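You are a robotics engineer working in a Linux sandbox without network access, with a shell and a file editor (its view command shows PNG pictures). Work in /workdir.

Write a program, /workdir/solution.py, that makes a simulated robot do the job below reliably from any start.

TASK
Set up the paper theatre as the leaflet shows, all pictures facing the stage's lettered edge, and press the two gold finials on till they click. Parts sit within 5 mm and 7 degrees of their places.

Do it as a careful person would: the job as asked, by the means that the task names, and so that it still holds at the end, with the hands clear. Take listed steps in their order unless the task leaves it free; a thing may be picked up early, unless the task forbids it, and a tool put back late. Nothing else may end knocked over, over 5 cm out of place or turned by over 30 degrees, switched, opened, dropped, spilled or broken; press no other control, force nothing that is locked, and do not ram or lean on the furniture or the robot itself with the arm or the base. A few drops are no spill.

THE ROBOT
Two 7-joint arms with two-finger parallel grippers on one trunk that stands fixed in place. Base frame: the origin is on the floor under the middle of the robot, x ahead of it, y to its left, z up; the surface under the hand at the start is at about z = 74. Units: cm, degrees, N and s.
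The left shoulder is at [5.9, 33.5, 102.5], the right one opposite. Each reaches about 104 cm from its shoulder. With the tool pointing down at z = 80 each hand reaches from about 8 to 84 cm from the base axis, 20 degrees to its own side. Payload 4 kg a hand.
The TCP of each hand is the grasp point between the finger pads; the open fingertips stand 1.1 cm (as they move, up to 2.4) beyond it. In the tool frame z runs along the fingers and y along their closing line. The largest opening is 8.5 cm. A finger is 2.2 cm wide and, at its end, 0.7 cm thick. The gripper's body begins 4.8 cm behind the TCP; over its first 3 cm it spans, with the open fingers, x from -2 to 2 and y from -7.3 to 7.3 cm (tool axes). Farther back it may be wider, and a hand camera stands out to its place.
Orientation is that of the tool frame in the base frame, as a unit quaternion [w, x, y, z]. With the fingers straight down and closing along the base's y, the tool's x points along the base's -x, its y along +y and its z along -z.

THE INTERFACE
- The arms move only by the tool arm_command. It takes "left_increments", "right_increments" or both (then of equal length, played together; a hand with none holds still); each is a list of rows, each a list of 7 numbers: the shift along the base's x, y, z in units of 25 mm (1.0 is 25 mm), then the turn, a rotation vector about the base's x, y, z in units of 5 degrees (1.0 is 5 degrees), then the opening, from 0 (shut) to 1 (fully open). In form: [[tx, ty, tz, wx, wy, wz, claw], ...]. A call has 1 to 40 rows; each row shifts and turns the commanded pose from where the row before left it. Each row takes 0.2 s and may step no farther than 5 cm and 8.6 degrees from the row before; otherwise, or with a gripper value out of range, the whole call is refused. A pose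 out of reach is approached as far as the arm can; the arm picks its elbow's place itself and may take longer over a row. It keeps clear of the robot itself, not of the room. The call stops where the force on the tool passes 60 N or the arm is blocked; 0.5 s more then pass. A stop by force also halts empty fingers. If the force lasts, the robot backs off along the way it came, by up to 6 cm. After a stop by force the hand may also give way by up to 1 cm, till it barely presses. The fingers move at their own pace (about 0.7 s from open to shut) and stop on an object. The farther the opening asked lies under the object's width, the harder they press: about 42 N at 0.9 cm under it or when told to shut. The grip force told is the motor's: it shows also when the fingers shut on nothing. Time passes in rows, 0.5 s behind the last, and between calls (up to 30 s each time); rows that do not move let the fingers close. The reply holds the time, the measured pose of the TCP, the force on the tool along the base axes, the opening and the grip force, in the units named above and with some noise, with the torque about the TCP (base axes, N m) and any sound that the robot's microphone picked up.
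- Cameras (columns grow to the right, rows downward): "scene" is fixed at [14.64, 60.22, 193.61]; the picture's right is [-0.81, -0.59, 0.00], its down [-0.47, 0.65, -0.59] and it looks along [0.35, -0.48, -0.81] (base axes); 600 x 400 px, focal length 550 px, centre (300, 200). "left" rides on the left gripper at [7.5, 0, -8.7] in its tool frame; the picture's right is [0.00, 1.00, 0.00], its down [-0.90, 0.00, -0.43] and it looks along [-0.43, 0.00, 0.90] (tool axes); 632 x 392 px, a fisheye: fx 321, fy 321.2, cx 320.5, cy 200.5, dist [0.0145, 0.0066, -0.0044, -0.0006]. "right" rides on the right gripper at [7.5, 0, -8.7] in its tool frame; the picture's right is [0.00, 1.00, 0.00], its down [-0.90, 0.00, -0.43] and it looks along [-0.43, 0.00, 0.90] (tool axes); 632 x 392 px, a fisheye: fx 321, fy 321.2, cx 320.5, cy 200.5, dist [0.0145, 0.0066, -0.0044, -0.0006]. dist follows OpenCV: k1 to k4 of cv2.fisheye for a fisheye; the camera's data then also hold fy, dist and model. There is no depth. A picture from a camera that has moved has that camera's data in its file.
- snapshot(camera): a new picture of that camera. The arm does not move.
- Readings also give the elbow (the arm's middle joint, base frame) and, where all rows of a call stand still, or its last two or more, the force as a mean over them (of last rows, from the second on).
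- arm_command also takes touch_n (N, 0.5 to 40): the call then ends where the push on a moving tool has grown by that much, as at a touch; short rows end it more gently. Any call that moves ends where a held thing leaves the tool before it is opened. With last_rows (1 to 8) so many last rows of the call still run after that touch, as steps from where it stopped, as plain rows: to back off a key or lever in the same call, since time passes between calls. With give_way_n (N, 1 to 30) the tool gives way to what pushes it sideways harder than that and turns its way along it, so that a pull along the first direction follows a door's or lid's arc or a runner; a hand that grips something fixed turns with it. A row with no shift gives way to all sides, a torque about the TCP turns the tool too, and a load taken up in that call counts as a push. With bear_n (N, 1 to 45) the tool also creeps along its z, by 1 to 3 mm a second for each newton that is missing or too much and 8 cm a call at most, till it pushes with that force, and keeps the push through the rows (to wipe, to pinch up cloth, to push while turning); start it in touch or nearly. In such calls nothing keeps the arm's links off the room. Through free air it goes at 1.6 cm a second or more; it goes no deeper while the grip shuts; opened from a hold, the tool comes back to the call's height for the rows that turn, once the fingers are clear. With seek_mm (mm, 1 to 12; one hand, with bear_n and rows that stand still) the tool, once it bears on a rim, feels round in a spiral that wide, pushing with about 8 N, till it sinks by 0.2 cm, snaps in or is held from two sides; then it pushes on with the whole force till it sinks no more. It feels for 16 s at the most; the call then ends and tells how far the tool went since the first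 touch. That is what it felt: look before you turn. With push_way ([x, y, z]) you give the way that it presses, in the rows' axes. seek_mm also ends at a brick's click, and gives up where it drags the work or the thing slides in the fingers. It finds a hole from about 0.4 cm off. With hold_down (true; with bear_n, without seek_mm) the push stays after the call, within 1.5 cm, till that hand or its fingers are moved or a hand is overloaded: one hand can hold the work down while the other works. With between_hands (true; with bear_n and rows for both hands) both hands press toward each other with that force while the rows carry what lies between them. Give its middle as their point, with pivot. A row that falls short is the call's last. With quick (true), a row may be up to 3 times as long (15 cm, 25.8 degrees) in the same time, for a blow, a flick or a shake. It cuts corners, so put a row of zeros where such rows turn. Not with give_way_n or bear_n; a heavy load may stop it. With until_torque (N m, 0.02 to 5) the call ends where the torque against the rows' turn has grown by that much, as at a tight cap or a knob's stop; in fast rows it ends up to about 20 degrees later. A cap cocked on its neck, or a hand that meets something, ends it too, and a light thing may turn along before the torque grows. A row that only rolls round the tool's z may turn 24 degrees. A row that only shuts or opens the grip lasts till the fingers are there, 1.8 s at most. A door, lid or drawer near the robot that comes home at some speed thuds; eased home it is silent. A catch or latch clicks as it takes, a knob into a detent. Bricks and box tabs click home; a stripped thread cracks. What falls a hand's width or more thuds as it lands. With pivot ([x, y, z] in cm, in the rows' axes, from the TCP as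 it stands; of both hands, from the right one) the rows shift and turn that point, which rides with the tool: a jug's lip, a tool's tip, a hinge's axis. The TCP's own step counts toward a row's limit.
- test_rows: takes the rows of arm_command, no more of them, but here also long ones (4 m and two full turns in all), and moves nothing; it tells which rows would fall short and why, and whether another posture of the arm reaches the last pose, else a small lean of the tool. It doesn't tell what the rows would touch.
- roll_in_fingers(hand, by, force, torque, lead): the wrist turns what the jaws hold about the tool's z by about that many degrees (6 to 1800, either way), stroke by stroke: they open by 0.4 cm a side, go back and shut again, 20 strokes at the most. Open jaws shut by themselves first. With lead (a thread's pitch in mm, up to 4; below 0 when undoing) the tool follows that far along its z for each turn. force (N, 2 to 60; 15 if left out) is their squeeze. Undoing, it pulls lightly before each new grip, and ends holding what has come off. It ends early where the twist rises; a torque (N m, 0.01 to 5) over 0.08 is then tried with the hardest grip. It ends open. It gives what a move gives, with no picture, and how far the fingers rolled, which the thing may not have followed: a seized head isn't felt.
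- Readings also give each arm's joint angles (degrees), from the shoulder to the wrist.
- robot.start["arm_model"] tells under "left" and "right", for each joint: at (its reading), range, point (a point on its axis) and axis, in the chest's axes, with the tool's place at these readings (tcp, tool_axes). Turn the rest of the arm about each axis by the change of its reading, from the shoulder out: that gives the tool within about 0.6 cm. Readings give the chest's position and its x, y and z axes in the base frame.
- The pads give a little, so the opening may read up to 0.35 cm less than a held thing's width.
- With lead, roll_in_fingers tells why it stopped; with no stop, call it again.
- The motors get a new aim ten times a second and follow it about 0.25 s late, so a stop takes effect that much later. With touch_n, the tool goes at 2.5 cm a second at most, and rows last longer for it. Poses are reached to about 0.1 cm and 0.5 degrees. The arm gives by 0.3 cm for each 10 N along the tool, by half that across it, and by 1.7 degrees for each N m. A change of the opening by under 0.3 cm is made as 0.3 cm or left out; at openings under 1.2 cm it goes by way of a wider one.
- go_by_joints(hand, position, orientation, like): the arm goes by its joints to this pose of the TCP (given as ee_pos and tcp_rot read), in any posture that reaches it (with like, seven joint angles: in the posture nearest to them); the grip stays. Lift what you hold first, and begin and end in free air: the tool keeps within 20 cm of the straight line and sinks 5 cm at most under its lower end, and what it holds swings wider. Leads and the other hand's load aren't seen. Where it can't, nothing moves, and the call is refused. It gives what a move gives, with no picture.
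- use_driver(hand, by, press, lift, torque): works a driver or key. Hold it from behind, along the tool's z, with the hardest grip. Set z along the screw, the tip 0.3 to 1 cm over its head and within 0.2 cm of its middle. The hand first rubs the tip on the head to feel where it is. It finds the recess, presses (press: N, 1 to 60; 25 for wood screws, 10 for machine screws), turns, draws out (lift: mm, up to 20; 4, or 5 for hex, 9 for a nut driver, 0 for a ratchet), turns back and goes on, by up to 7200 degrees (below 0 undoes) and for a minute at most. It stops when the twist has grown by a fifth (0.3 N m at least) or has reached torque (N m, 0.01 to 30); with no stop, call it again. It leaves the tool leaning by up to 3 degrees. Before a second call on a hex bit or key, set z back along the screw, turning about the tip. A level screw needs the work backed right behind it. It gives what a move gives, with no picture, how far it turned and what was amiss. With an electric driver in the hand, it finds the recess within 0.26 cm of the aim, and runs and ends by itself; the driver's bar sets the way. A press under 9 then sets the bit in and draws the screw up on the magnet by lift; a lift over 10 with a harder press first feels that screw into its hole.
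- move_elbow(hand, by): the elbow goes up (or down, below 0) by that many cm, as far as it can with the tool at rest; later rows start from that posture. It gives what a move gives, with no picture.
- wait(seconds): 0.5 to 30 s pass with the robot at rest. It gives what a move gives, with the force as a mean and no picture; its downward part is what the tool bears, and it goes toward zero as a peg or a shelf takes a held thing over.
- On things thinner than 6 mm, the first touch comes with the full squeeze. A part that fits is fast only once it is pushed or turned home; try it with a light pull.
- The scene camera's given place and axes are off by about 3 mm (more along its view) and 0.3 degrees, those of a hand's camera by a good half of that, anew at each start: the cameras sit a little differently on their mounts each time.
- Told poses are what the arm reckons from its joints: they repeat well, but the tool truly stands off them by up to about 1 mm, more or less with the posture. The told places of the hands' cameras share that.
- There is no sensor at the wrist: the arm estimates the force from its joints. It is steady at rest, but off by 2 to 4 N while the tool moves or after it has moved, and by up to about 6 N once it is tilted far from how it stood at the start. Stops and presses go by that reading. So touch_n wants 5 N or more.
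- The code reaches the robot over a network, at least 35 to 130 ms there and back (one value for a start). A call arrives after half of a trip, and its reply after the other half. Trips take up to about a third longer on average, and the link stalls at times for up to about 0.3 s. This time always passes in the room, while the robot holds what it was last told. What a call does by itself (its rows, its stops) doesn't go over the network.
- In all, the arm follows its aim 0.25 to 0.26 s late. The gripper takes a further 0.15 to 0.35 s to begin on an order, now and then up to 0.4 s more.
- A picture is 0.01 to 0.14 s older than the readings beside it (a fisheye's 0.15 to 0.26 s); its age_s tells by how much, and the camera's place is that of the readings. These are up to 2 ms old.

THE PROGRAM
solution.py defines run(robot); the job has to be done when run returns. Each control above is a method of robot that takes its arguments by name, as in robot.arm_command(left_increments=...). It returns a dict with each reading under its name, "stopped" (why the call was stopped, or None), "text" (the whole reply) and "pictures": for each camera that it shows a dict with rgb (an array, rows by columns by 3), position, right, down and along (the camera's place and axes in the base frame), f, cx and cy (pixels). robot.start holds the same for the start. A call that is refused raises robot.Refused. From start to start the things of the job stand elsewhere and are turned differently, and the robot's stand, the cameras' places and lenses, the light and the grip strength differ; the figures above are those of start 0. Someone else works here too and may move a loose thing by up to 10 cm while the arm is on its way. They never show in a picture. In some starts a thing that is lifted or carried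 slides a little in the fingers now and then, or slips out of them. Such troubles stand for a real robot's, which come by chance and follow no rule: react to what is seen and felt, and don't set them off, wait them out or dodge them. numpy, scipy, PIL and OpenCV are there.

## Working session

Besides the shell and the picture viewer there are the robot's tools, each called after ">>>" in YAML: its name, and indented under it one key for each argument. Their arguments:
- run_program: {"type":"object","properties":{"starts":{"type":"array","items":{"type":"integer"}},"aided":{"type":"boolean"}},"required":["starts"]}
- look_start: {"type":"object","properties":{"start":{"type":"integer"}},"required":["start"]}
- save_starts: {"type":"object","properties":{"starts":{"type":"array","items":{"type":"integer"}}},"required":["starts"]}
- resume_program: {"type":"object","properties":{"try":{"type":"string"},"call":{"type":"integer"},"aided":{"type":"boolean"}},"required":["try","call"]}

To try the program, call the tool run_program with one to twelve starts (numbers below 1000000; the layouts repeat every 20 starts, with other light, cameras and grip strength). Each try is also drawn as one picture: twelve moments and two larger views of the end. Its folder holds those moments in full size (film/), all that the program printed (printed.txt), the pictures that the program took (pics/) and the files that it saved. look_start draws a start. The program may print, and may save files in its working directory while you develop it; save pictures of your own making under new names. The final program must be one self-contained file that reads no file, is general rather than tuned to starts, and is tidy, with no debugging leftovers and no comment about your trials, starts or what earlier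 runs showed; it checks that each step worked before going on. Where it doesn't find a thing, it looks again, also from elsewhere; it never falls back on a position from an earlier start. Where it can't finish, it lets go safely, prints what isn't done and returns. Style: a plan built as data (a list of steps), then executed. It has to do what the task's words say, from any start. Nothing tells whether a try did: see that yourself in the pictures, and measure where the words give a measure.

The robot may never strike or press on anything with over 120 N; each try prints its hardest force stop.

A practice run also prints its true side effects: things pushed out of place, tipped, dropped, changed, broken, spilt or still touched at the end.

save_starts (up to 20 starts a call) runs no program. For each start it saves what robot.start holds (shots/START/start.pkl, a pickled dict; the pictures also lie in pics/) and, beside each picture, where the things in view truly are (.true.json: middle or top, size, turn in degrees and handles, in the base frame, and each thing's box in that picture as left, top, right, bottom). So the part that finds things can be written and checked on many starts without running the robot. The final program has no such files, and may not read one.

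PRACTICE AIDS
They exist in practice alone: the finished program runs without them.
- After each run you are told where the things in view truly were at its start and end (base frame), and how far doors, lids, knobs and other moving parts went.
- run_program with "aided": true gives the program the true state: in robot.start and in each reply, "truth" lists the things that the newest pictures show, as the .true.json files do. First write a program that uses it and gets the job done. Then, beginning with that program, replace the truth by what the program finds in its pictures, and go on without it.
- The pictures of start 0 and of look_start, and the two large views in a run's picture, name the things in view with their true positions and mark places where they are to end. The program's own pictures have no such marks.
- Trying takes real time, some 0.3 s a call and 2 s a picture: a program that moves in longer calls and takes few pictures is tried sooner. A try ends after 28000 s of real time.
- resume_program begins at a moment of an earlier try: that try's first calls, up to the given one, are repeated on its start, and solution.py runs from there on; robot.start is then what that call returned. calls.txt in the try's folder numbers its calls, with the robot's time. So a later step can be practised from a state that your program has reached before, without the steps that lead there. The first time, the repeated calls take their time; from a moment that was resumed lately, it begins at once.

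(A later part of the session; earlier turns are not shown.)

>>> run_program:
  starts: [200,201,202,203,204,205,206,207,208,209,210,211]

```text
start 200: the program ran to its end; ended at 994 s after 539 calls; force stops 0; side effects: none; picture: runs/035_start200/film.png
truly, at the start (base frame, cm): theatre stage middle [62.5, -2.2, 75.5], turned 176.0 degrees; sky backdrop cut-out middle [72.8, 27.1, 82.6], turned -86.0 degrees; apple tree cut-out middle [73.7, -29.7, 80.7], turned -109.0 degrees; cottage cut-out middle [65.3, 20.0, 79.5], turned -86.0 degrees; fir tree cut-out middle [64.5, 31.0, 80.8], turned -86.0 degrees; pink flower cut-out middle [65.8, -27.0, 78.9], turned -109.0 degrees; sunflower cut-out middle [57.6, 28.9, 78.9], turned -86.0 degrees; tulip cut-out middle [58.4, 18.5, 78.8], turned -86.0 degrees; toadstool cut-out middle [51.2, 21.4, 77.2], turned -86.0 degrees; snail cut-out middle [57.8, -24.2, 77.1], turned -109.0 degrees; theatre post middle [72.2, -38.8, 83.9], turned -109.0 degrees; theatre post middle [65.6, -36.5, 83.9], turned -109.0 degrees; theatre arch middle [59.8, -42.7, 79.1], turned 161.0 degrees; gold finial middle [78.1, -31.6, 76.6], turned -38.0 degrees; gold finial middle [66.3, -52.6, 75.2], turned -74.0 degrees; arch parts board middle [62.5, -34.8, 75.4], turned -109.0 degrees
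truly, at the end (base frame, cm): theatre stage middle [62.5, -2.2, 75.5], turned 176.0 degrees; sky backdrop cut-out middle [61.9, -10.4, 84.0], turned 176.0 degrees; apple tree cut-out middle [69.3, -7.3, 82.1], turned 176.0 degrees; cottage cut-out middle [62.3, -6.6, 80.9], turned 176.0 degrees; fir tree cut-out middle [55.1, -6.1, 82.2], turned 176.0 degrees; pink flower cut-out middle [69.3, -2.6, 80.3], turned 176.0 degrees; sunflower cut-out middle [55.7, -1.8, 80.3], turned 177.0 degrees; tulip cut-out middle [62.5, -2.2, 80.2], turned 176.0 degrees; toadstool cut-out middle [58.6, 2.7, 78.6], turned 176.0 degrees; snail cut-out middle [67.0, 2.1, 78.5], turned 177.0 degrees; theatre post middle [75.4, 4.8, 84.3], turned -84.0 degrees; theatre post middle [50.5, 6.4, 84.3], turned -23.0 degrees; theatre arch middle [63.0, 5.6, 93.9], turned 176.0 degrees; gold finial middle [75.5, 4.8, 93.9], turned 151.0 degrees; gold finial middle [50.4, 6.4, 93.9], turned -76.0 degrees; arch parts board middle [62.5, -34.8, 75.4], turned -109.0 degrees
The theatre is set up.

start 201: the program ran to its end; ended at 844 s after 436 calls; force stops 0; side effects: none; picture: runs/035_start201/film.png
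truly, at the start (base frame, cm): theatre stage middle [61.8, 0.5, 75.5], turned 12.0 degrees; sky backdrop cut-out middle [73.6, 32.2, 82.6], turned -97.0 degrees; apple tree cut-out middle [70.7, -27.5, 80.7], turned -87.0 degrees; cottage cut-out middle [64.9, 26.7, 79.5], turned -97.0 degrees; fir tree cut-out middle [66.2, 37.7, 80.8], turned -97.0 degrees; pink flower cut-out middle [62.4, -28.0, 78.9], turned -87.0 degrees; sunflower cut-out middle [59.1, 37.0, 78.9], turned -97.0 degrees; tulip cut-out middle [57.8, 26.6, 78.8], turned -97.0 degrees; toadstool cut-out middle [51.3, 30.9, 77.2], turned -97.0 degrees; snail cut-out middle [53.9, -28.5, 77.1], turned -87.0 degrees; theatre post middle [72.9, -36.4, 83.9], turned -87.0 degrees; theatre post middle [65.9, -36.8, 83.9], turned -87.0 degrees; theatre arch middle [62.8, -44.8, 79.1], turned -177.0 degrees; gold finial middle [50.8, -26.4, 76.6], turned -16.0 degrees; gold finial middle [71.8, -18.7, 75.0], turned 7.0 degrees; slotted scenery board middle [62.7, 33.6, 74.8], turned -97.0 degrees
truly, at the end (base frame, cm): theatre stage middle [61.8, 0.5, 75.5], turned 12.0 degrees; sky backdrop cut-out middle [60.3, 8.1, 84.0], turned 12.0 degrees; apple tree cut-out middle [53.9, 3.6, 82.1], turned 12.0 degrees; cottage cut-out middle [61.0, 4.8, 80.9], turned 12.0 degrees; fir tree cut-out middle [68.1, 6.0, 82.2], turned 12.0 degrees; pink flower cut-out middle [55.1, -1.0, 80.3], turned 12.0 degrees; sunflower cut-out middle [68.4, 2.0, 80.3], turned 12.0 degrees; tulip cut-out middle [61.8, 0.4, 80.2], turned 12.0 degrees; toadstool cut-out middle [66.9, -3.2, 78.6], turned 12.0 degrees; snail cut-out middle [58.7, -4.9, 78.5], turned 12.0 degrees; theatre post middle [51.2, -9.7, 84.3],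 turned -27.0 degrees; theatre post middle [75.6, -4.7, 84.3], turned -149.0 degrees; theatre arch middle [63.4, -7.2, 93.9], turned 12.0 degrees; gold finial middle [75.6, -4.7, 93.9], turned 128.0 degrees; gold finial middle [51.2, -9.7, 93.9], turned 138.0 degrees; slotted scenery board middle [62.7, 33.6, 74.8], turned -97.0 degrees
The theatre is set up.

start 202: the program ran to its end; ended at 864 s after 429 calls; force stops 0; side effects: none; picture: runs/035_start202/film.png
truly, at the start (base frame, cm): theatre stage middle [62.3, -3.3, 75.5], turned 13.0 degrees; sky backdrop cut-out middle [74.0, 28.2, 82.6], turned -83.0 degrees; apple tree cut-out middle [70.1, -27.0, 80.7], turned -91.0 degrees; cottage cut-out middle [66.8, 20.8, 79.5], turned -83.0 degrees; fir tree cut-out middle [65.5, 31.7, 80.8], turned -83.0 degrees; pink flower cut-out middle [61.8, -26.9, 78.9], turned -91.0 degrees; sunflower cut-out middle [58.7, 29.4, 78.9], turned -83.0 degrees; tulip cut-out middle [60.0, 19.0, 78.8], turned -83.0 degrees; toadstool cut-out middle [52.6, 21.6, 77.2], turned -83.0 degrees; snail cut-out middle [53.3, -26.8, 77.1], turned -91.0 degrees; theatre post middle [71.6, -36.1, 83.9], turned -91.0 degrees; theatre post middle [64.6, -36.0, 83.9], turned -91.0 degrees; theatre arch middle [61.0, -43.7, 79.1], turned 179.0 degrees; gold finial middle [49.8, -37.2, 76.6], turned 46.0 degrees; gold finial middle [65.1, -24.6, 76.6], turned -16.0 degrees; arch parts board middle [61.1, -35.4, 75.4], turned -91.0 degrees
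truly, at the end (base frame, cm): theatre stage middle [62.3, -3.3, 75.5], turned 13.0 degrees; sky backdrop cut-out middle [60.4, 4.6, 84.0], turned 13.0 degrees; apple tree cut-out middle [54.4, -0.8, 82.1], turned 13.0 degrees; cottage cut-out middle [61.3, 0.9, 80.9], turned 13.0 degrees; fir tree cut-out middle [68.3, 2.4, 82.2], turned 13.0 degrees; pink flower cut-out middle [55.7, -4.9, 80.3], turned 13.0 degrees; sunflower cut-out middle [69.0, -1.8, 80.3], turned 14.0 degrees; tulip cut-out middle [62.3, -3.4, 80.2], turned 13.0 degrees; toadstool cut-out middle [67.5, -6.9, 78.6], turned 14.0 degrees; snail cut-out middle [59.4, -8.8, 78.5], turned 13.0 degrees; theatre post middle [52.0, -13.9, 84.3], turned -66.0 degrees; theatre post middle [76.3, -8.0, 84.3], turned -87.0 degrees; theatre arch middle [64.1, -10.9, 93.9], turned 14.0 degrees; gold finial middle [76.3, -8.1, 93.9], turned -118.0 degrees; gold finial middle [52.0, -13.9, 93.9], turned -140.0 degrees; arch parts board middle [61.1, -35.4, 75.4], turned -91.0 degrees
The theatre is set up.

start 203: the program ran to its end; ended at 944 s after 531 calls; force stops 0; side effects: none; picture: runs/035_start203/film.png
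truly, at the start (base frame, cm): theatre stage middle [56.0, -0.8, 75.5], turned -153.0 degrees; sky backdrop cut-out middle [75.1, 31.9, 82.6], turned -88.0 degrees; apple tree cut-out middle [74.1, -24.0, 80.7], turned -90.0 degrees; cottage cut-out middle [67.4, 25.1, 79.5], turned -88.0 degrees; fir tree cut-out middle [67.0, 36.1, 80.8], turned -88.0 degrees; pink flower cut-out middle [65.8, -24.0, 78.9], turned -90.0 degrees; sunflower cut-out middle [60.0, 34.4, 78.9], turned -88.0 degrees; tulip cut-out middle [60.4, 23.9, 78.8], turned -88.0 degrees; toadstool cut-out middle [53.3, 27.2, 77.2], turned -88.0 degrees; snail cut-out middle [57.3, -24.0, 77.1], turned -90.0 degrees; theatre post middle [75.8, -33.0, 83.9], turned -90.0 degrees; theatre post middle [68.8, -33.0, 83.9], turned -90.0 degrees; theatre arch middle [65.3, -40.8, 79.1], turned -180.0 degrees; gold finial middle [50.9, -22.1, 76.6], turned 152.0 degrees; gold finial middle [57.0, -34.9, 76.6], turned 64.0 degrees; slotted scenery board middle [64.1, 31.6, 74.8], turned -88.0 degrees
truly, at the end (base frame, cm): theatre stage middle [56.0, -0.8, 75.5], turned -153.0 degrees; sky backdrop cut-out middle [59.8, -8.4, 84.0], turned -153.0 degrees; apple tree cut-out middle [64.4, -1.4, 82.1], turned -153.0 degrees; cottage cut-out middle [58.0, -4.6, 80.9], turned -153.0 degrees; fir tree cut-out middle [51.6, -8.0, 82.2], turned -153.0 degrees; pink flower cut-out middle [62.1, 2.4, 80.3], turned -153.0 degrees; sunflower cut-out middle [50.0, -3.9, 80.3], turned -153.0 degrees; tulip cut-out middle [56.0, -0.8, 80.2], turned -153.0 degrees; toadstool cut-out middle [50.1, 1.4, 78.6], turned -152.0 degrees; snail cut-out middle [57.5, 5.2, 78.5], turned -153.0 degrees; theatre post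 middle [63.5, 11.9, 84.3], turned -53.0 degrees; theatre post middle [41.3, 0.5, 84.3], turned -33.0 degrees; theatre arch middle [52.4, 6.2, 93.9], turned -153.0 degrees; gold finial middle [63.6, 11.9, 93.9], turned 105.0 degrees; gold finial middle [41.3, 0.4, 93.9], turned -136.0 degrees; slotted scenery board middle [64.1, 31.6, 74.8], turned -88.0 degrees
Trouble: the second finial slipped out of the fingers.
The theatre is set up.

start 204: the program ran to its end; ended at 1204 s after 607 calls; force stops 0; side effects: none; picture: runs/035_start204/film.png
truly, at the start (base frame, cm): theatre stage middle [62.8, 3.2, 75.5], turned 162.0 degrees; sky backdrop cut-out middle [75.4, 35.9, 82.6], turned -90.0 degrees; apple tree cut-out middle [66.4, -21.6, 80.7], turned -100.0 degrees; cottage cut-out middle [67.4, 29.4, 79.5], turned -90.0 degrees; fir tree cut-out middle [67.4, 40.4, 80.8], turned -90.0 degrees; pink flower cut-out middle [58.2, -20.2, 78.9], turned -100.0 degrees; sunflower cut-out middle [60.4, 39.0, 78.9], turned -90.0 degrees; tulip cut-out middle [60.4, 28.5, 78.8], turned -90.0 degrees; toadstool cut-out middle [53.4, 32.0, 77.2], turned -90.0 degrees; snail cut-out middle [49.8, -18.7, 77.1], turned -100.0 degrees; theatre post middle [66.5, -30.8, 83.9], turned -100.0 degrees; theatre post middle [59.6, -29.6, 83.9], turned -100.0 degrees; theatre arch middle [54.7, -36.6, 79.1], turned 170.0 degrees; gold finial middle [52.2, -39.6, 76.6], turned 147.0 degrees; gold finial middle [62.0, -22.2, 76.6], turned 7.0 degrees; slotted scenery board middle [64.4, 36.0, 74.8], turned -90.0 degrees
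truly, at the end (base frame, cm): theatre stage middle [62.8, 3.2, 75.5], turned 162.0 degrees; sky backdrop cut-out middle [60.2, -4.5, 84.0], turned 162.0 degrees; apple tree cut-out middle [68.2, -3.5, 82.1], turned 162.0 degrees; cottage cut-out middle [61.3, -1.1, 80.9], turned 162.0 degrees; fir tree cut-out middle [54.5, 1.4, 82.2], turned 162.0 degrees; pink flower cut-out middle [69.3, 1.1, 80.3], turned 162.0 degrees; sunflower cut-out middle [56.2, 5.2, 80.3], turned 162.0 degrees; tulip cut-out middle [62.8, 3.3, 80.2], turned 161.0 degrees; toadstool cut-out middle [60.2, 8.9, 78.6], turned 162.0 degrees; snail cut-out middle [68.2, 6.3, 78.5], turned 161.0 degrees; theatre post middle [77.1, 6.7, 84.3], turned -29.0 degrees; theatre post middle [53.3, 14.6, 84.3], turned -60.0 degrees; theatre arch middle [65.2, 10.6, 93.9], turned 162.0 degrees; gold finial middle [77.1, 6.7, 93.9], turned -117.0 degrees; gold finial middle [53.3, 14.6, 93.9], turned -49.0 degrees; arch parts board middle [56.2, -28.5, 75.4], turned -100.0 degrees
The theatre is set up.

start 205: the program ran to its end; ended at 847 s after 444 calls; force stops 0; side effects: none; picture: runs/035_start205/film.png
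truly, at the start (base frame, cm): theatre stage middle [55.3, -0.9, 75.5], turned 18.0 degrees; sky backdrop cut-out middle [74.5, 30.8, 82.6], turned -90.0 degrees; apple tree cut-out middle [74.6, -25.8, 80.7], turned -93.0 degrees; cottage cut-out middle [66.5, 24.2, 79.5], turned -90.0 degrees; fir tree cut-out middle [66.4, 35.2, 80.8], turned -90.0 degrees; pink flower cut-out middle [66.3, -25.3, 78.9], turned -93.0 degrees; sunflower cut-out middle [59.5, 33.6, 78.9], turned -90.0 degrees; tulip cut-out middle [59.5, 23.1, 78.8], turned -90.0 degrees; toadstool cut-out middle [52.5, 26.6, 77.2], turned -90.0 degrees; snail cut-out middle [57.8, -24.9, 77.1], turned -93.0 degrees; theatre post middle [75.8, -34.9, 83.9], turned -93.0 degrees; theatre post middle [68.8, -34.5, 83.9], turned -93.0 degrees; theatre arch middle [64.9, -42.1, 79.1], turned 177.0 degrees; gold finial middle [71.5, -28.1, 76.6], turned -44.0 degrees; gold finial middle [61.4, -34.9, 76.6], turned -135.0 degrees; arch parts board middle [65.3, -33.8, 75.4], turned -93.0 degrees
truly, at the end (base frame, cm): theatre stage middle [55.3, -0.9, 75.5], turned 18.0 degrees; sky backdrop cut-out middle [52.9, 6.5, 84.0], turned 18.0 degrees; apple tree cut-out middle [47.1, 1.1, 82.1], turned 18.0 degrees; cottage cut-out middle [53.9, 3.2, 80.9], turned 18.0 degrees; fir tree cut-out middle [60.7, 5.7, 82.2], turned 18.0 degrees; pink flower cut-out middle [48.9, -3.0, 80.3], turned 18.0 degrees; sunflower cut-out middle [61.7, 1.3, 80.3], turned 18.0 degrees; tulip cut-out middle [55.3, -1.0, 80.2], turned 18.0 degrees; toadstool cut-out middle [60.7, -4.1, 78.6], turned 18.0 degrees; snail cut-out middle [52.7, -6.6, 78.5], turned 18.0 degrees; theatre post middle [45.7, -12.2, 84.3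], turned -42.0 degrees; theatre post middle [69.6, -4.6, 84.3], turned -62.0 degrees; theatre arch middle [57.7, -8.4, 93.9], turned 17.0 degrees; gold finial middle [45.7, -12.2, 93.9], turned 170.0 degrees; gold finial middle [69.6, -4.6, 93.9], turned 139.0 degrees; slotted scenery board middle [63.5, 30.7, 74.8], turned -89.0 degrees
The theatre is set up.

start 206: the program ran to its end; ended at 1383 s after 633 calls; force stops 0; side effects: none; picture: runs/035_start206/film.png
truly, at the start (base frame, cm): theatre stage middle [59.3, -0.3, 75.5], turned 95.0 degrees; sky backdrop cut-out middle [78.9, 34.3, 82.6], turned -91.0 degrees; apple tree cut-out middle [72.7, -25.4, 80.7], turned -91.0 degrees; cottage cut-out middle [70.9, 27.9, 79.5], turned -91.0 degrees; fir tree cut-out middle [71.0, 38.9, 80.8], turned -91.0 degrees; pink flower cut-out middle [64.3, -25.3, 78.9], turned -91.0 degrees; sunflower cut-out middle [64.0, 37.5, 78.9], turned -91.0 degrees; tulip cut-out middle [63.8, 27.0, 78.8], turned -91.0 degrees; toadstool cut-out middle [56.9, 30.6, 77.2], turned -91.0 degrees; snail cut-out middle [55.8, -25.2, 77.1], turned -91.0 degrees; theatre post middle [74.2, -34.4, 83.9], turned -91.0 degrees; theatre post middle [67.3, -34.3, 83.9], turned -91.0 degrees; theatre arch middle [63.7, -42.1, 79.1], turned 179.0 degrees; gold finial middle [59.2, -21.1, 76.6], turned -159.0 degrees; gold finial middle [66.1, -46.4, 76.6], turned -143.0 degrees; arch parts board middle [63.8, -33.8, 75.4], turned -91.0 degrees
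truly, at the end (base frame, cm): theatre stage middle [59.2, -0.3, 75.5], turned 95.0 degrees; sky backdrop cut-out middle [51.1, -1.1, 84.0], turned 95.0 degrees; apple tree cut-out middle [55.3, -7.9, 82.1], turned 95.0 degrees; cottage cut-out middle [54.9, -0.8, 80.9], turned 95.0 degrees; fir tree cut-out middle [54.3, 6.4, 82.2], turned 95.0 degrees; pink flower cut-out middle [59.9, -7.1, 80.3], turned 95.0 degrees; sunflower cut-out middle [58.5, 6.4, 80.3], turned 95.0 degrees; tulip cut-out middle [59.3, -0.3, 80.2], turned 95.0 degrees; toadstool cut-out middle [63.5, 4.2, 78.6], turned 95.0 degrees; snail cut-out middle [64.2, -4.0, 78.5], turned 95.0 degrees; theatre post middle [68.2, -12.1, 84.3], turned -68.0 degrees; theatre post middle [65.9, 12.8, 84.3], turned -114.0 degrees; theatre arch middle [67.1, 0.4, 93.9], turned 95.0 degrees; gold finial middle [65.9, 12.8, 93.9], turned -137.0 degrees; gold finial middle [68.1, -12.0, 93.9], turned -74.0 degrees; arch parts board middle [63.8, -33.8, 75.4], turned -91.0 degrees
Trouble: the first post slipped out of the fingers.
Trouble: the first post is nowhere to be seen.
Trouble: the right arm fell short.
The theatre is set up.

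start 207: the program ran to its end; ended at 703 s after 413 calls; force stops 0; side effects: none; picture: runs/035_start207/film.png
truly, at the start (base frame, cm): theatre stage middle [63.3, -1.9, 75.5], turned -97.0 degrees; sky backdrop cut-out middle [71.5, 32.8, 82.6], turned -89.0 degrees; apple tree cut-out middle [74.1, -24.0, 80.7], turned -90.0 degrees; cottage cut-out middle [63.6, 26.2, 79.5], turned -89.0 degrees; fir tree cut-out middle [63.5, 37.2, 80.8], turned -89.0 degrees; pink flower cut-out middle [65.8, -24.0, 78.9], turned -90.0 degrees; sunflower cut-out middle [56.5, 35.7, 78.9], turned -89.0 degrees; tulip cut-out middle [56.6, 25.2, 78.8], turned -89.0 degrees; toadstool cut-out middle [49.6, 28.6, 77.2], turned -89.0 degrees; snail cut-out middle [57.3, -24.0, 77.1], turned -90.0 degrees; theatre post middle [75.8, -33.0, 83.9], turned -90.0 degrees; theatre post middle [68.8, -33.0, 83.9], turned -90.0 degrees; theatre arch middle [65.3, -40.8, 79.1], turned -180.0 degrees; gold finial middle [74.4, -46.6, 75.2], turned -117.0 degrees; gold finial middle [52.8, -26.4, 76.6], turned 129.0 degrees; slotted scenery board middle [60.5, 32.7, 74.8], turned -89.0 degrees
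truly, at the end (base frame, cm): theatre stage middle [63.3, -1.9, 75.5], turned -97.0 degrees; sky backdrop cut-out middle [71.4, -2.9, 84.0], turned -97.0 degrees; apple tree cut-out middle [68.8, 4.6, 82.1], turned -97.0 degrees; cottage cut-out middle [67.7, -2.5, 80.9], turned -97.0 degrees; fir tree cut-out middle [66.8, -9.6, 82.2], turned -97.0 degrees; pink flower cut-out middle [64.1, 4.8, 80.3], turned -97.0 degrees; sunflower cut-out middle [62.4, -8.7, 80.3], turned -97.0 degrees; tulip cut-out middle [63.3, -1.9, 80.2], turned -97.0 degrees; toadstool cut-out middle [58.2, -5.6, 78.6], turned -97.0 degrees; snail cut-out middle [59.2, 2.8, 78.5], turned -98.0 degrees; theatre post middle [57.1, 11.4, 84.3], turned -37.0 degrees; theatre post middle [54.0, -13.4, 84.3], turned -98.0 degrees; theatre arch middle [55.5, -1.0, 93.9], turned -97.0 degrees; gold finial middle [57.1, 11.5, 93.9], turned -143.0 degrees; gold finial middle [54.0, -13.5, 93.9], turned 110.0 degrees; slotted scenery board middle [60.5, 32.7, 74.8], turned -89.0 degrees
The theatre is set up.

start 208: the program ran to its end; ended at 740 s after 391 calls; force stops 0; side effects: none; picture: runs/035_start208/film.png
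truly, at the start (base frame, cm): theatre stage middle [62.4, -1.9, 75.5], turned -12.0 degrees; sky backdrop cut-out middle [76.1, 33.2, 82.6], turned -91.0 degrees; apple tree cut-out middle [71.6, -26.6, 80.7], turned -94.0 degrees; cottage cut-out middle [68.0, 26.8, 79.5], turned -91.0 degrees; fir tree cut-out middle [68.2, 37.8, 80.8], turned -91.0 degrees; pink flower cut-out middle [63.3, -25.9, 78.9], turned -94.0 degrees; sunflower cut-out middle [61.2, 36.5, 78.9], turned -91.0 degrees; tulip cut-out middle [61.0, 26.0, 78.8], turned -91.0 degrees; toadstool cut-out middle [54.0, 29.6, 77.2], turned -91.0 degrees; snail cut-out middle [54.8, -25.3, 77.1], turned -94.0 degrees; theatre post middle [72.5, -35.7, 83.9], turned -94.0 degrees; theatre post middle [65.6, -35.2, 83.9], turned -94.0 degrees; theatre arch middle [61.5, -42.7, 79.1], turned 176.0 degrees; gold finial middle [49.6, -46.5, 76.7], turned -117.0 degrees; gold finial middle [59.5, -18.5, 75.3], turned 98.0 degrees; slotted scenery board middle [65.1, 33.4, 74.8], turned -91.0 degrees
truly, at the end (base frame, cm): theatre stage middle [62.4, -1.9, 75.5], turned -12.0 degrees; sky backdrop cut-out middle [64.1, 6.1, 84.0], turned -12.0 degrees; apple tree cut-out middle [56.2, 4.1, 82.1], turned -12.0 degrees; cottage cut-out middle [63.2, 2.3, 80.9], turned -12.0 degrees; fir tree cut-out middle [70.3, 0.9, 82.2], turned -12.0 degrees; pink flower cut-out middle [55.7, -0.6, 80.3], turned -12.0 degrees; sunflower cut-out middle [69.0, -3.3, 80.3], turned -12.0 degrees; tulip cut-out middle [62.3, -1.9, 80.2], turned -12.0 degrees; toadstool cut-out middle [65.5, -7.3, 78.6], turned -12.0 degrees; snail cut-out middle [57.3, -5.6, 78.5], turned -12.0 degrees; theatre post middle [48.5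, -7.0, 84.3], turned -113.0 degrees; theatre post middle [73.0, -12.1, 84.3], turned -32.0 degrees; theatre arch middle [60.8, -9.6, 93.9], turned -12.0 degrees; gold finial middle [73.0, -12.1, 93.9], turned 163.0 degrees; gold finial middle [48.5, -7.0, 93.9], turned 132.0 degrees; arch parts board middle [62.2, -34.4, 75.4], turned -95.0 degrees
The theatre is set up.

start 209: the program ran to its end; ended at 688 s after 269 calls; force stops 0; side effects: none; picture: runs/035_start209/film.png
truly, at the start (base frame, cm): theatre stage middle [59.5, -2.2, 75.5], turned 28.0 degrees; sky backdrop cut-out middle [72.4, 33.5, 82.6], turned -84.0 degrees; apple tree cut-out middle [72.9, -26.5, 80.7], turned -88.0 degrees; cottage cut-out middle [65.1, 26.1, 79.5], turned -84.0 degrees; fir tree cut-out middle [63.9, 37.0, 80.8], turned -84.0 degrees; pink flower cut-out middle [64.6, -26.7, 78.9], turned -88.0 degrees; sunflower cut-out middle [57.1, 34.8, 78.9], turned -84.0 degrees; tulip cut-out middle [58.3, 24.4, 78.8], turned -84.0 degrees; toadstool cut-out middle [50.9, 27.1, 77.2], turned -84.0 degrees; snail cut-out middle [56.1, -27.0, 77.1], turned -88.0 degrees; theatre post middle [74.9, -35.4, 83.9], turned -88.0 degrees; theatre post middle [67.9, -35.6, 83.9], turned -88.0 degrees; theatre arch middle [64.6, -43.5, 79.1], turned -178.0 degrees; gold finial middle [70.5, -24.0, 76.6], turned -18.0 degrees; gold finial middle [49.6, -27.5, 76.6], turned -108.0 degrees; arch parts board middle [64.4, -35.2, 75.4], turned -88.0 degrees
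truly, at the end (base frame, cm): theatre stage middle [59.5, -2.2, 75.5], turned 28.0 degrees; sky backdrop cut-out middle [79.0, 33.7, 75.4], turned -84.0 degrees; apple tree cut-out middle [51.2, -1.9, 82.1], turned 28.0 degrees; cottage cut-out middle [57.5, 1.7, 80.9], turned 28.0 degrees; fir tree cut-out middle [63.9, 5.1, 82.2], turned 28.0 degrees; pink flower cut-out middle [64.7, -26.7, 78.9], turned -88.0 degrees; sunflower cut-out middle [57.1, 34.8, 78.9], turned -84.0 degrees; tulip cut-out middle [58.3, 24.4, 78.8], turned -84.0 degrees; toadstool cut-out middle [50.9, 27.1, 77.2], turned -84.0 degrees; snail cut-out middle [56.2, -27.0, 77.1], turned -88.0 degrees; theatre post middle [74.9, -35.4, 83.9], turned -88.0 degrees; theatre post middle [67.9, -35.6, 83.9], turned -88.0 degrees; theatre arch middle [64.6, -43.5, 79.1], turned -178.0 degrees; gold finial middle [70.5, -24.1, 76.6], turned -18.0 degrees; gold finial middle [49.7, -27.5, 76.6], turned -108.0 degrees; slotted scenery board middle [61.4, 32.3, 74.8], turned -84.0 degrees
Trouble: the backdrop slipped out of the fingers.
Trouble: no hand finds a grip on the fallen backdrop.
Trouble: no hand finds a grip on the fallen backdrop.
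Trouble: no hand finds a grip on the fallen backdrop.
Trouble: no hand finds a grip on the fallen backdrop.
Trouble: no hand finds a grip on the fallen backdrop.
Not done: set the backdrop; set the tulip; set the sunflower; set the pink flower; set the toadstool; set the snail; set the first post; set the second post; see how the posts lean; set the arch; press the first finial on; press the second finial on; check the theatre.

start 210: the program ran to its end; ended at 825 s after 442 calls; force stops 0; side effects: none; picture: runs/035_start210/film.png
truly, at the start (base frame, cm): theatre stage middle [60.2, -2.5, 75.5], turned 1.0 degrees; sky backdrop cut-out middle [73.6, 26.6, 82.6], turned -102.0 degrees; apple tree cut-out middle [69.6, -27.0, 80.7], turned -99.0 degrees; cottage cut-out middle [64.4, 21.9, 79.5], turned -102.0 degrees; fir tree cut-out middle [66.7, 32.7, 80.8], turned -102.0 degrees; pink flower cut-out middle [61.4, -25.7, 78.9], turned -99.0 degrees; sunflower cut-out middle [59.6, 32.7, 78.9], turned -102.0 degrees; tulip cut-out middle [57.4, 22.4, 78.8], turned -102.0 degrees; toadstool cut-out middle [51.3, 27.3, 77.2], turned -102.0 degrees; snail cut-out middle [53.0, -24.4, 77.1], turned -99.0 degrees; theatre post middle [69.8, -36.2, 83.9], turned -99.0 degrees; theatre post middle [62.9, -35.1, 83.9], turned -99.0 degrees; theatre arch middle [58.2, -42.2, 79.1], turned 171.0 degrees; gold finial middle [74.7, -31.5, 76.6], turned 159.0 degrees; gold finial middle [55.4, -31.2, 76.6], turned 156.0 degrees; arch parts board middle [59.5, -34.0, 75.4], turned -99.0 degrees
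truly, at the end (base frame, cm): theatre stage middle [60.2, -2.5, 75.5], turned 1.0 degrees; sky backdrop cut-out middle [60.0, 5.7, 84.0], turned 1.0 degrees; apple tree cut-out middle [52.9, 2.0, 82.1], turned 1.0 degrees; cottage cut-out middle [60.1, 1.9, 80.9], turned 1.0 degrees; fir tree cut-out middle [67.3, 2.0, 82.2], turned 1.0 degrees; pink flower cut-out middle [53.4, -2.6, 80.3], turned 1.0 degrees; sunflower cut-out middle [67.0, -2.2, 80.3], turned 1.0 degrees; tulip cut-out middle [60.2, -2.5, 80.2], turned 1.0 degrees; toadstool cut-out middle [64.5, -7.0, 78.6], turned 1.0 degrees; snail cut-out middle [56.2, -7.2, 78.5], turned 1.0 degrees; theatre post middle [47.9, -10.6, 84.3], turned -41.0 degrees; theatre post middle [72.9, -10.1, 84.3], turned -58.0 degrees; theatre arch middle [60.4, -10.3, 93.9], turned 1.0 degrees; gold finial middle [47.8, -10.6, 93.9], turned -51.0 degrees; gold finial middle [72.9, -10.1, 93.9], turned -169.0 degrees; arch parts board middle [59.5, -34.0, 75.4], turned -99.0 degrees
The theatre is set up.

start 211: the program ran to its end; ended at 893 s after 491 calls; force stops 0; side effects: none; picture: runs/035_start211/film.png
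truly, at the start (base frame, cm): theatre stage middle [66.6, 2.3, 75.5], turned -91.0 degrees; sky backdrop cut-out middle [75.3, 37.3, 82.6], turned -94.0 degrees; apple tree cut-out middle [73.1, -20.8, 80.7], turned -89.0 degrees; cottage cut-out middle [66.9, 31.3, 79.5], turned -94.0 degrees; fir tree cut-out middle [67.6, 42.3, 80.8], turned -94.0 degrees; pink flower cut-out middle [64.7, -20.9, 78.9], turned -89.0 degrees; sunflower cut-out middle [60.5, 41.3, 78.9], turned -94.0 degrees; tulip cut-out middle [59.8, 30.8, 78.8], turned -94.0 degrees; toadstool cut-out middle [53.1, 34.8, 77.2], turned -94.0 degrees; snail cut-out middle [56.2, -21.0, 77.1], turned -89.0 degrees; theatre post middle [74.8, -29.8, 83.9], turned -89.0 degrees; theatre post middle [67.8, -29.9, 83.9], turned -89.0 degrees; theatre arch middle [64.4, -37.7, 79.1], turned -179.0 degrees; gold finial middle [69.3, -18.6, 76.6], turned 75.0 degrees; gold finial middle [61.6, -21.5, 76.6], turned 42.0 degrees; slotted scenery board middle [64.3, 38.0, 74.8], turned -94.0 degrees
truly, at the end (base frame, cm): theatre stage middle [66.6, 2.3, 75.5], turned -91.0 degrees; sky backdrop cut-out middle [74.7, 2.2, 84.0], turned -91.0 degrees; apple tree cut-out middle [71.3, 9.5, 82.1], turned -91.0 degrees; cottage cut-out middle [71.0, 2.3, 80.9], turned -91.0 degrees; fir tree cut-out middle [70.8, -5.0, 82.2], turned -91.0 degrees; pink flower cut-out middle [66.6, 9.1, 80.3], turned -91.0 degrees; sunflower cut-out middle [66.3, -4.5, 80.3], turned -91.0 degrees; tulip cut-out middle [66.5, 2.4, 80.2], turned -90.0 degrees; toadstool cut-out middle [61.9, -1.9, 78.6], turned -90.0 degrees; snail cut-out middle [62.0, 6.6, 78.5], turned -91.0 degrees; theatre post middle [58.9, 14.9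, 84.3], turned -27.0 degrees; theatre post middle [58.6, -10.1, 84.3], turned -70.0 degrees; theatre arch middle [58.8, 2.4, 93.9], turned -91.0 degrees; gold finial middle [58.9, 14.9, 93.9], turned -150.0 degrees; gold finial middle [58.6, -10.1, 93.9], turned 120.0 degrees; slotted scenery board middle [64.4, 38.0, 74.8], turned -94.0 degrees
Trouble: the cottage slipped out of the fingers.
The theatre is set up.
```

```bash
cd /workdir; cat tmp/ends.py; head -2 tmp/032.txt | cut -c1-400; ls runs/035_start209 runs/035_start209/film; ls runs/035_start209/pics | tail -5
```

```text
"""ends.py file: lines 'start: stage x y yaw | backdrop x y yaw | ...' in the order of the truth line"""
import sys,numpy as np
P=[('backdrop',0,8.15),('apple',-7.2,4.35),('cottage',0,4.35),('fir',7.2,4.35),('pink',-6.8,-.05),('sun',6.8,-.05),('tulip',0,-.05),('toad',4.2,-4.65),('snail',-4.2,-4.65),('post',12.5,-7.85),('post',12.5,-7.85),('arch',0,-7.85),('finial',12.5,-7.85),('finial',12.5,-7.85)]
for l in open(sys.argv[1]):
    k,r=l.split(':'); r=[list(map(float,t.split())) for t in r.split('|')]
    (x,y,a),out=r[0],[]; c,s=np.cos(np.radians(a)),np.sin(np.radians(a))
    for (n,px,py),q in zip(P,r[1:]):
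        lx,ly=c*(q[0]-x)+s*(q[1]-y),-s*(q[0]-x)+c*(q[1]-y)
        if n in('post','finial'): lx=abs(lx)
        out.append((np.hypot(lx-px,ly-py),n,round(lx-px,2),round(ly-py,2)))
    out.sort(reverse=True); print(k,'; '.join(f'{n} {10*d:.1f} mm ({a},{b})' for d,n,a,b in out[:3]))
160: 62.5 -2.3 176|62.0 -10.4|69.4 -7.3|62.2 -6.6|55.1 -5.9|69.3 -2.6|55.7 -2.0|62.5 -2.2|58.6 2.6|66.9 2.1|75.4 4.8|50.5 6.3|63.0 5.6|75.5 4.8|50.5 6.4
161: 61.8 0.5 12|60.2 8.5|53.9 3.6|60.9 4.7|68.1 6.2|55.2 -0.9|68.5 1.8|61.9 0.4|66.9 -3.2|58.7 -4.9|51.2 -9.7|75.7 -4.7|63.5 -7.2|51.2 -9.7|75.6 -4.7
runs/035_start209:
calls.txt
film
film.png
pics
printed.txt
solution.py

runs/035_start209/film:
00_0s.png
01_22s.png
02_59s.png
03_106s.png
04_147s.png
05_190s.png
06_252s.png
07_306s.png
08_364s.png
09_510s.png
10_598s.png
11_688s.png
304_left.png
306_right.json
306_right.png
307_scene.json
307_scene.png
```

View /workdir/runs/035_start209/film.png

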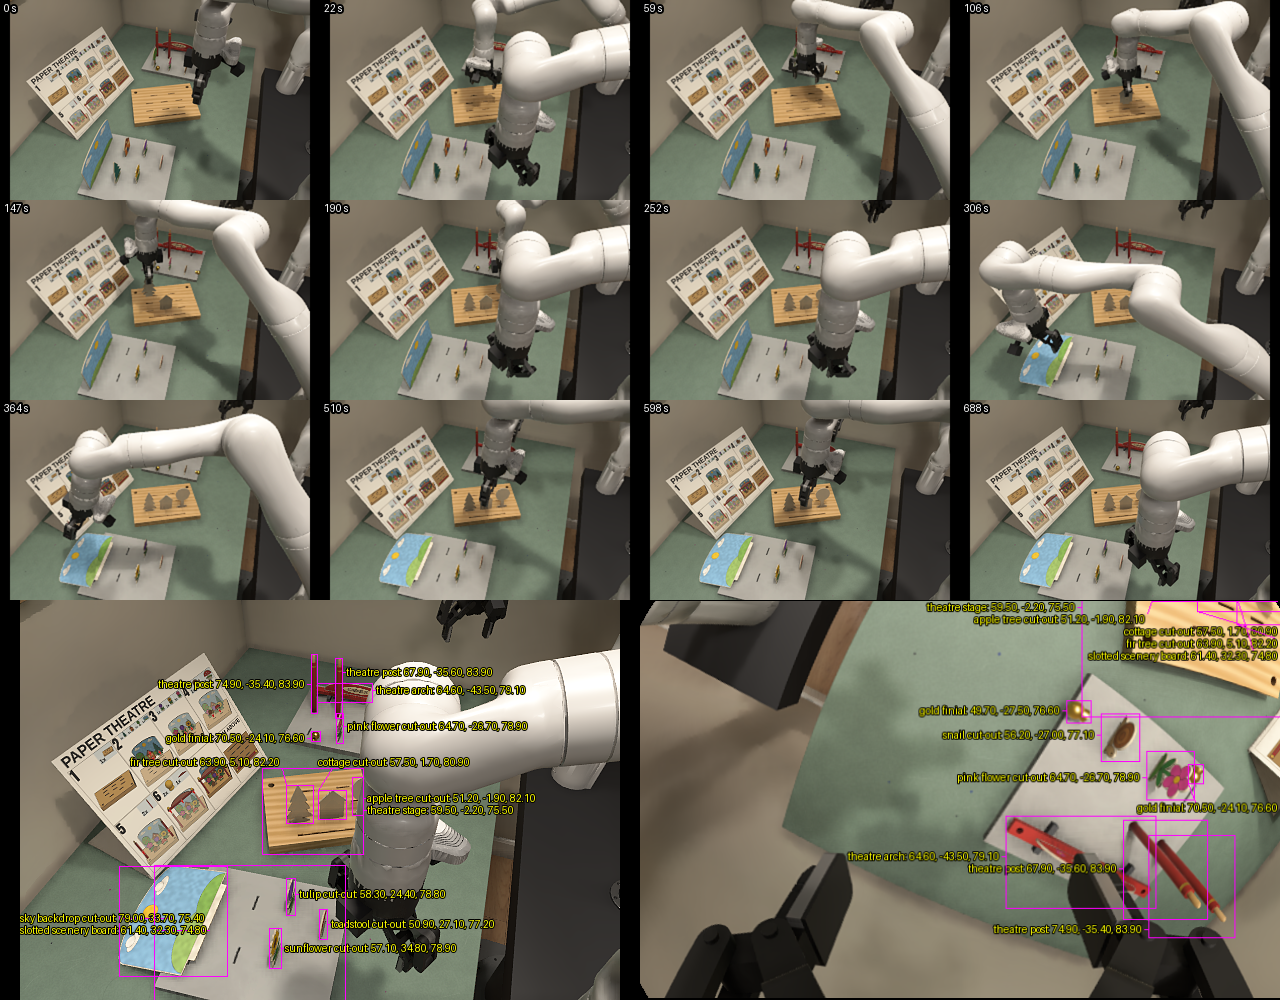

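```bash
cd /workdir; cat > tmp/035.txt <<'E'
200: 62.5 -2.2 176|61.9 -10.4|69.3 -7.3|62.3 -6.6|55.1 -6.1|69.3 -2.6|55.7 -1.8|62.5 -2.2|58.6 2.7|67.0 2.1|75.4 4.8|50.5 6.4|63.0 5.6|75.5 4.8|50.4 6.4
201: 61.8 0.5 12|60.3 8.1|53.9 3.6|61.0 4.8|68.1 6.0|55.1 -1.0|68.4 2.0|61.8 0.4|66.9 -3.2|58.7 -4.9|51.2 -9.7|75.6 -4.7|63.4 -7.2|75.6 -4.7|51.2 -9.7
202: 62.3 -3.3 13|60.4 4.6|54.4 -0.8|61.3 0.9|68.3 2.4|55.7 -4.9|69.0 -1.8|62.3 -3.4|67.5 -6.9|59.4 -8.8|52.0 -13.9|76.3 -8.0|64.1 -10.9|76.3 -8.1|52.0 -13.9
203: 56.0 -0.8 -153|59.8 -8.4|64.4 -1.4|58.0 -4.6|51.6 -8.0|62.1 2.4|50.0 -3.9|56.0 -0.8|50.1 1.4|57.5 5.2|63.5 11.9|41.3 0.5|52.4 6.2|63.6 11.9|41.3 0.4
204: 62.8 3.2 162|60.2 -4.5|68.2 -3.5|61.3 -1.1|54.5 1.4|69.3 1.1|56.2 5.2|62.8 3.3|60.2 8.9|68.2 6.3|77.1 6.7|53.3 14.6|65.2 10.6|77.1 6.7|53.3 14.6
205: 55.3 -0.9 18|52.9 6.5|47.1 1.1|53.9 3.2|60.7 5.7|48.9 -3.0|61.7 1.3|55.3 -1.0|60.7 -4.1|52.7 -6.6|45.7 -12.2|69.6 -4.6|57.7 -8.4|45.7 -12.2|69.6 -4.6
206: 59.2 -0.3 95|51.1 -1.1|55.3 -7.9|54.9 -0.8|54.3 6.4|59.9 -7.1|58.5 6.4|59.3 -0.3|63.5 4.2|64.2 -4.0|68.2 -12.1|65.9 12.8|67.1 0.4|65.9 12.8|68.1 -12.0
207: 63.3 -1.9 -97|71.4 -2.9|68.8 4.6|67.7 -2.5|66.8 -9.6|64.1 4.8|62.4 -8.7|63.3 -1.9|58.2 -5.6|59.2 2.8|57.1 11.4|54.0 -13.4|55.5 -1.0|57.1 11.5|54.0 -13.5
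208: 62.4 -1.9 -12|64.1 6.1|56.2 4.1|63.2 2.3|70.3 0.9|55.7 -0.6|69.0 -3.3|62.3 -1.9|65.5 -7.3|57.3 -5.6|48.5 -7.0|73.0 -12.1|60.8 -9.6|73.0 -12.1|48.5 -7.0
210: 60.2 -2.5 1|60.0 5.7|52.9 2.0|60.1 1.9|67.3 2.0|53.4 -2.6|67.0 -2.2|60.2 -2.5|64.5 -7.0|56.2 -7.2|47.9 -10.6|72.9 -10.1|60.4 -10.3|47.8 -10.6|72.9 -10.1
211: 66.6 2.3 -91|74.7 2.2|71.3 9.5|71.0 2.3|70.8 -5.0|66.6 9.1|66.3 -4.5|66.5 2.4|61.9 -1.9|62.0 6.6|58.9 14.9|58.6 -10.1|58.8 2.4|58.9 14.9|58.6 -10.1
E
python3 tmp/ends.py tmp/035.txt; for i in $(seq 0 19); do echo -n "$i:"; ls runs/*/step06_* | awk -F/ -v i=$i '{split($2,a,"start"); if (a[2]%20==i) print $2}' | tail -1; done | tr '\n' ' '; grep -n "BOARD_SIZE =\|^STAGE_SIZE\|\"backdrop\": \[" -A2 src/d_parts.py | cut -c1-200; sed -n '/^class Gripper/,/^class Chain/p' src/b_hand.py; grep -n "def fingertip" -A4 src/b_hand.py; sed -n '/^class Obstacles/,/^class Planner/p' src/e_motion.py
```

```text
200 apple 2.7 mm (0.06,0.26); finial 2.1 mm (0.17,0.12); post 1.3 mm (0.07,0.11)
201 backdrop 4.2 mm (0.11,-0.4); apple 3.5 mm (0.12,0.32); fir 3.0 mm (0.11,-0.28)
202 post 1.8 mm (-0.08,-0.16); finial 1.8 mm (-0.08,-0.16); fir 1.6 mm (-0.07,-0.15)
203 backdrop 3.5 mm (0.06,0.35); snail 1.4 mm (0.14,-0.02); finial 1.2 mm (0.05,0.11)
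204 apple 3.5 mm (-0.01,0.35); cottage 2.3 mm (0.1,0.2); sun 2.1 mm (0.1,0.19)
205 backdrop 3.7 mm (0.0,-0.37); fir 2.6 mm (-0.02,0.26); sun 1.7 mm (-0.03,0.16)
206 apple 2.0 mm (-0.03,0.2); sun 1.8 mm (-0.06,0.16); cottage 1.3 mm (-0.12,-0.02)
207 apple 3.3 mm (0.08,0.32); finial 1.5 mm (0.15,0.03); cottage 1.1 mm (0.06,0.09)
208 apple 2.6 mm (-0.11,0.23); cottage 1.2 mm (-0.09,-0.08); tulip 1.0 mm (-0.1,0.03)
210 apple 2.8 mm (-0.02,0.28); sun 2.3 mm (0.0,0.23); snail 1.2 mm (0.12,0.02)
211 apple 2.4 mm (-0.08,0.22); sun 1.3 mm (0.0,-0.13); tulip 1.1 mm (-0.1,-0.05)
0:034_start180 1:034_start181 2:034_start182 3:034_start183 4:034_start184 5:034_start185 6:034_start186 7:034_start187 8:034_start188 9:034_start189 10:034_start190 11:034_start191 12:033_start172 13:033_start173 14:033_start174 15:033_start175 16:033_start176 17:033_start177 18:033_start178 19:033_start179 7:STAGE_SIZE, BOARD_SIZE = (29.0, 20.5, 3.0), (26.0, 30.0, 1.6)
8-POST_RADIUS, PEG_RADIUS, POST_SHOULDER, POST_HEIGHT, POST_DEPTH = 0.7, 0.4, 16.8, 19.0, 2.2
9-POST_X, POST_Y = 12.5, -7.85    # the post holes in the stage, along its lettered edge
--
52:    "backdrop": [(SKY, np.concatenate([[(-10.85, 1.3), (10.85, 1.3)], dome(0, 13.1, 10.85, 3.1)])),
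53-                 ((110, 140, 65), dome(-4.3, 1.3, 6.3, 4.0)), (GRASS, dome(4.8, 1.3, 5.8, 3.0)),
54-                 (YELLOW, oval(0, 13.1, 1.5, 1.5)), (WHITE, oval(-6.2, 13.35, 2.4, 0.8)),
class Gripper:
    """The bulk of a hand in its tool frame, at one opening."""

    known = {}

    def __init__(self, opening):
        a, tip = opening / 2, fingertip(opening)
        drive = np.radians(40) - finger_swing(opening)
        knuckle = (3.06 + 3.15 * np.cos(drive) + 0.38 * np.sin(drive), -8.3 + 3.15 * np.sin(drive) - 0.38 * np.cos(drive))
        finger = (Boxes.spanning((-0.85, 0.85, a, a + 0.7, tip - 1, tip), (-1.1, 1.1, a, a + 0.7, tip - 1, tip - 0.25),
                                 (-1.1, 1.1, a, a + 1.35, tip - 3.7, tip - 0.65),
                                 (-1.55, 1.55, a + 0.15, a + 1.7, tip - 5.6, tip - 3.7))
                  + strut((a + 2.55, tip - 5.05), knuckle, 1.4, 0.6)
                  + strut((a + 0.9, tip - 4.4), (1.32, -7.7), 1.95, 0.6) + strut((3.06, -8.3), knuckle, 1.2, 0.7))
        self.fingers = finger + finger.moved(turn(2, 180))
        self.body = Boxes.spanning((-2, 2, -3.5, 3.5, -8, -4.8), (-3.8, 3.8, -4.4, 4.4, -15, -7.8),
                                   (-4.7, 4.7, -4.7, 4.7, -35, -15), (3, 11, -2.6, 2.6, -14, -7),
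                                   (0, 9.5, -5, 5, -21, -14), (-5.5, 0, -2, 2, -12.4, -8.3))
        self.boxes = self.fingers + self.body
        self.points = self.boxes.outline(2.5)

    @classmethod
    def at(cls, opening):
        opening = round(float(np.clip(opening, 0, 8.5)), 1)
        if opening not in cls.known:
            cls.known[opening] = cls(opening)
        return cls.known[opening]


class Chain:
31:def fingertip(opening):
32-    """How far the fingertips stand beyond the TCP."""
33-    return 2.42 + 5.75 * (np.cos(finger_swing(opening)) - 1)
34-
35-
class Obstacles:
    """What one arm, its hand and its load must keep clear of."""

    def __init__(self, scene, other, but=()):
        parts = scene.standing(*but)
        slabs = [slab for slab in scene.slabs if slab.pose is not None]
        self.points = np.concatenate([apply(other.tool, Gripper.at(other.opening).points)]
                                     + [thing.firm_points() for thing in parts + slabs])
        solids = scene.furniture() + other.bulk()
        self.solids, self.all = solids + SHOULDERS, solids + bulk_of(parts)
        self.links = along_links(other.chain.forward(other.joints)[1])

    def clearance(self, tool, opening, load=None):
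        gripper = Gripper.at(opening)
        x, y, z = near = apply(inverse(tool), self.points).T
        near = near.T[(np.abs(x - 3) < 10.5) & (np.abs(y) < 9.5) & (np.abs(z + 15) < 21)]
        least = min(2.0, gripper.boxes.distance(near), self.solids.distance(apply(tool, gripper.points)))
        return least if load is None else min(least, self.all.distance(apply(tool, load)))

    def link_room(self, places):
        links = along_links(places)
        return min(self.all.distance(links), norm(links[:, None] - self.links).min() - LINK_RADIUS) - LINK_RADIUS


def detours(start, goal):
    """The corners that lead away from two aims: ever higher, nearer to the robot and farther from the wall."""
    low, found = min(start[2], goal[2]), {}
    for rise, back in sorted(product((0, 1.5, 4, 7, 10, 13, 16, 20, 24, 29, 35), (0, 8, 16, 28)),
                             key=lambda detour: 2 * detour[0] + 1.5 * detour[1]):
        legs = []
        for x, y, z, *angles in (start, goal):
            height = max(z, min(low + rise, 118))
            drawn = x - np.clip(x - 38, 0, back), y + np.clip(-42 - y, 0, back)
            legs.append(((x, y, z, *angles), (x, y, height, *angles), (*drawn, height, *angles)))
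        found[tuple(legs)] = None
    return list(found)


def free_legs(pairs, leave, arrive):
    """The glides away from a start and a goal: first as the detours pair them, then the highest of each with each."""
    yield from ((leave(out), arrive(back)) for out, back in pairs if leave(out) and arrive(back))
    yield from product(*(map(glide, sorted(filter(glide, dict.fromkeys(legs)), key=lambda leg: -leg[-1][2])[:5])
                         for glide, legs in zip((leave, arrive), zip(*pairs))))


def spread(count):
    """The numbers from 1 up to count, coarse to fine, so that a fault shows early."""
    return sorted(range(1, count + 1), key=lambda index: -(index & -index))


class Planner:
```

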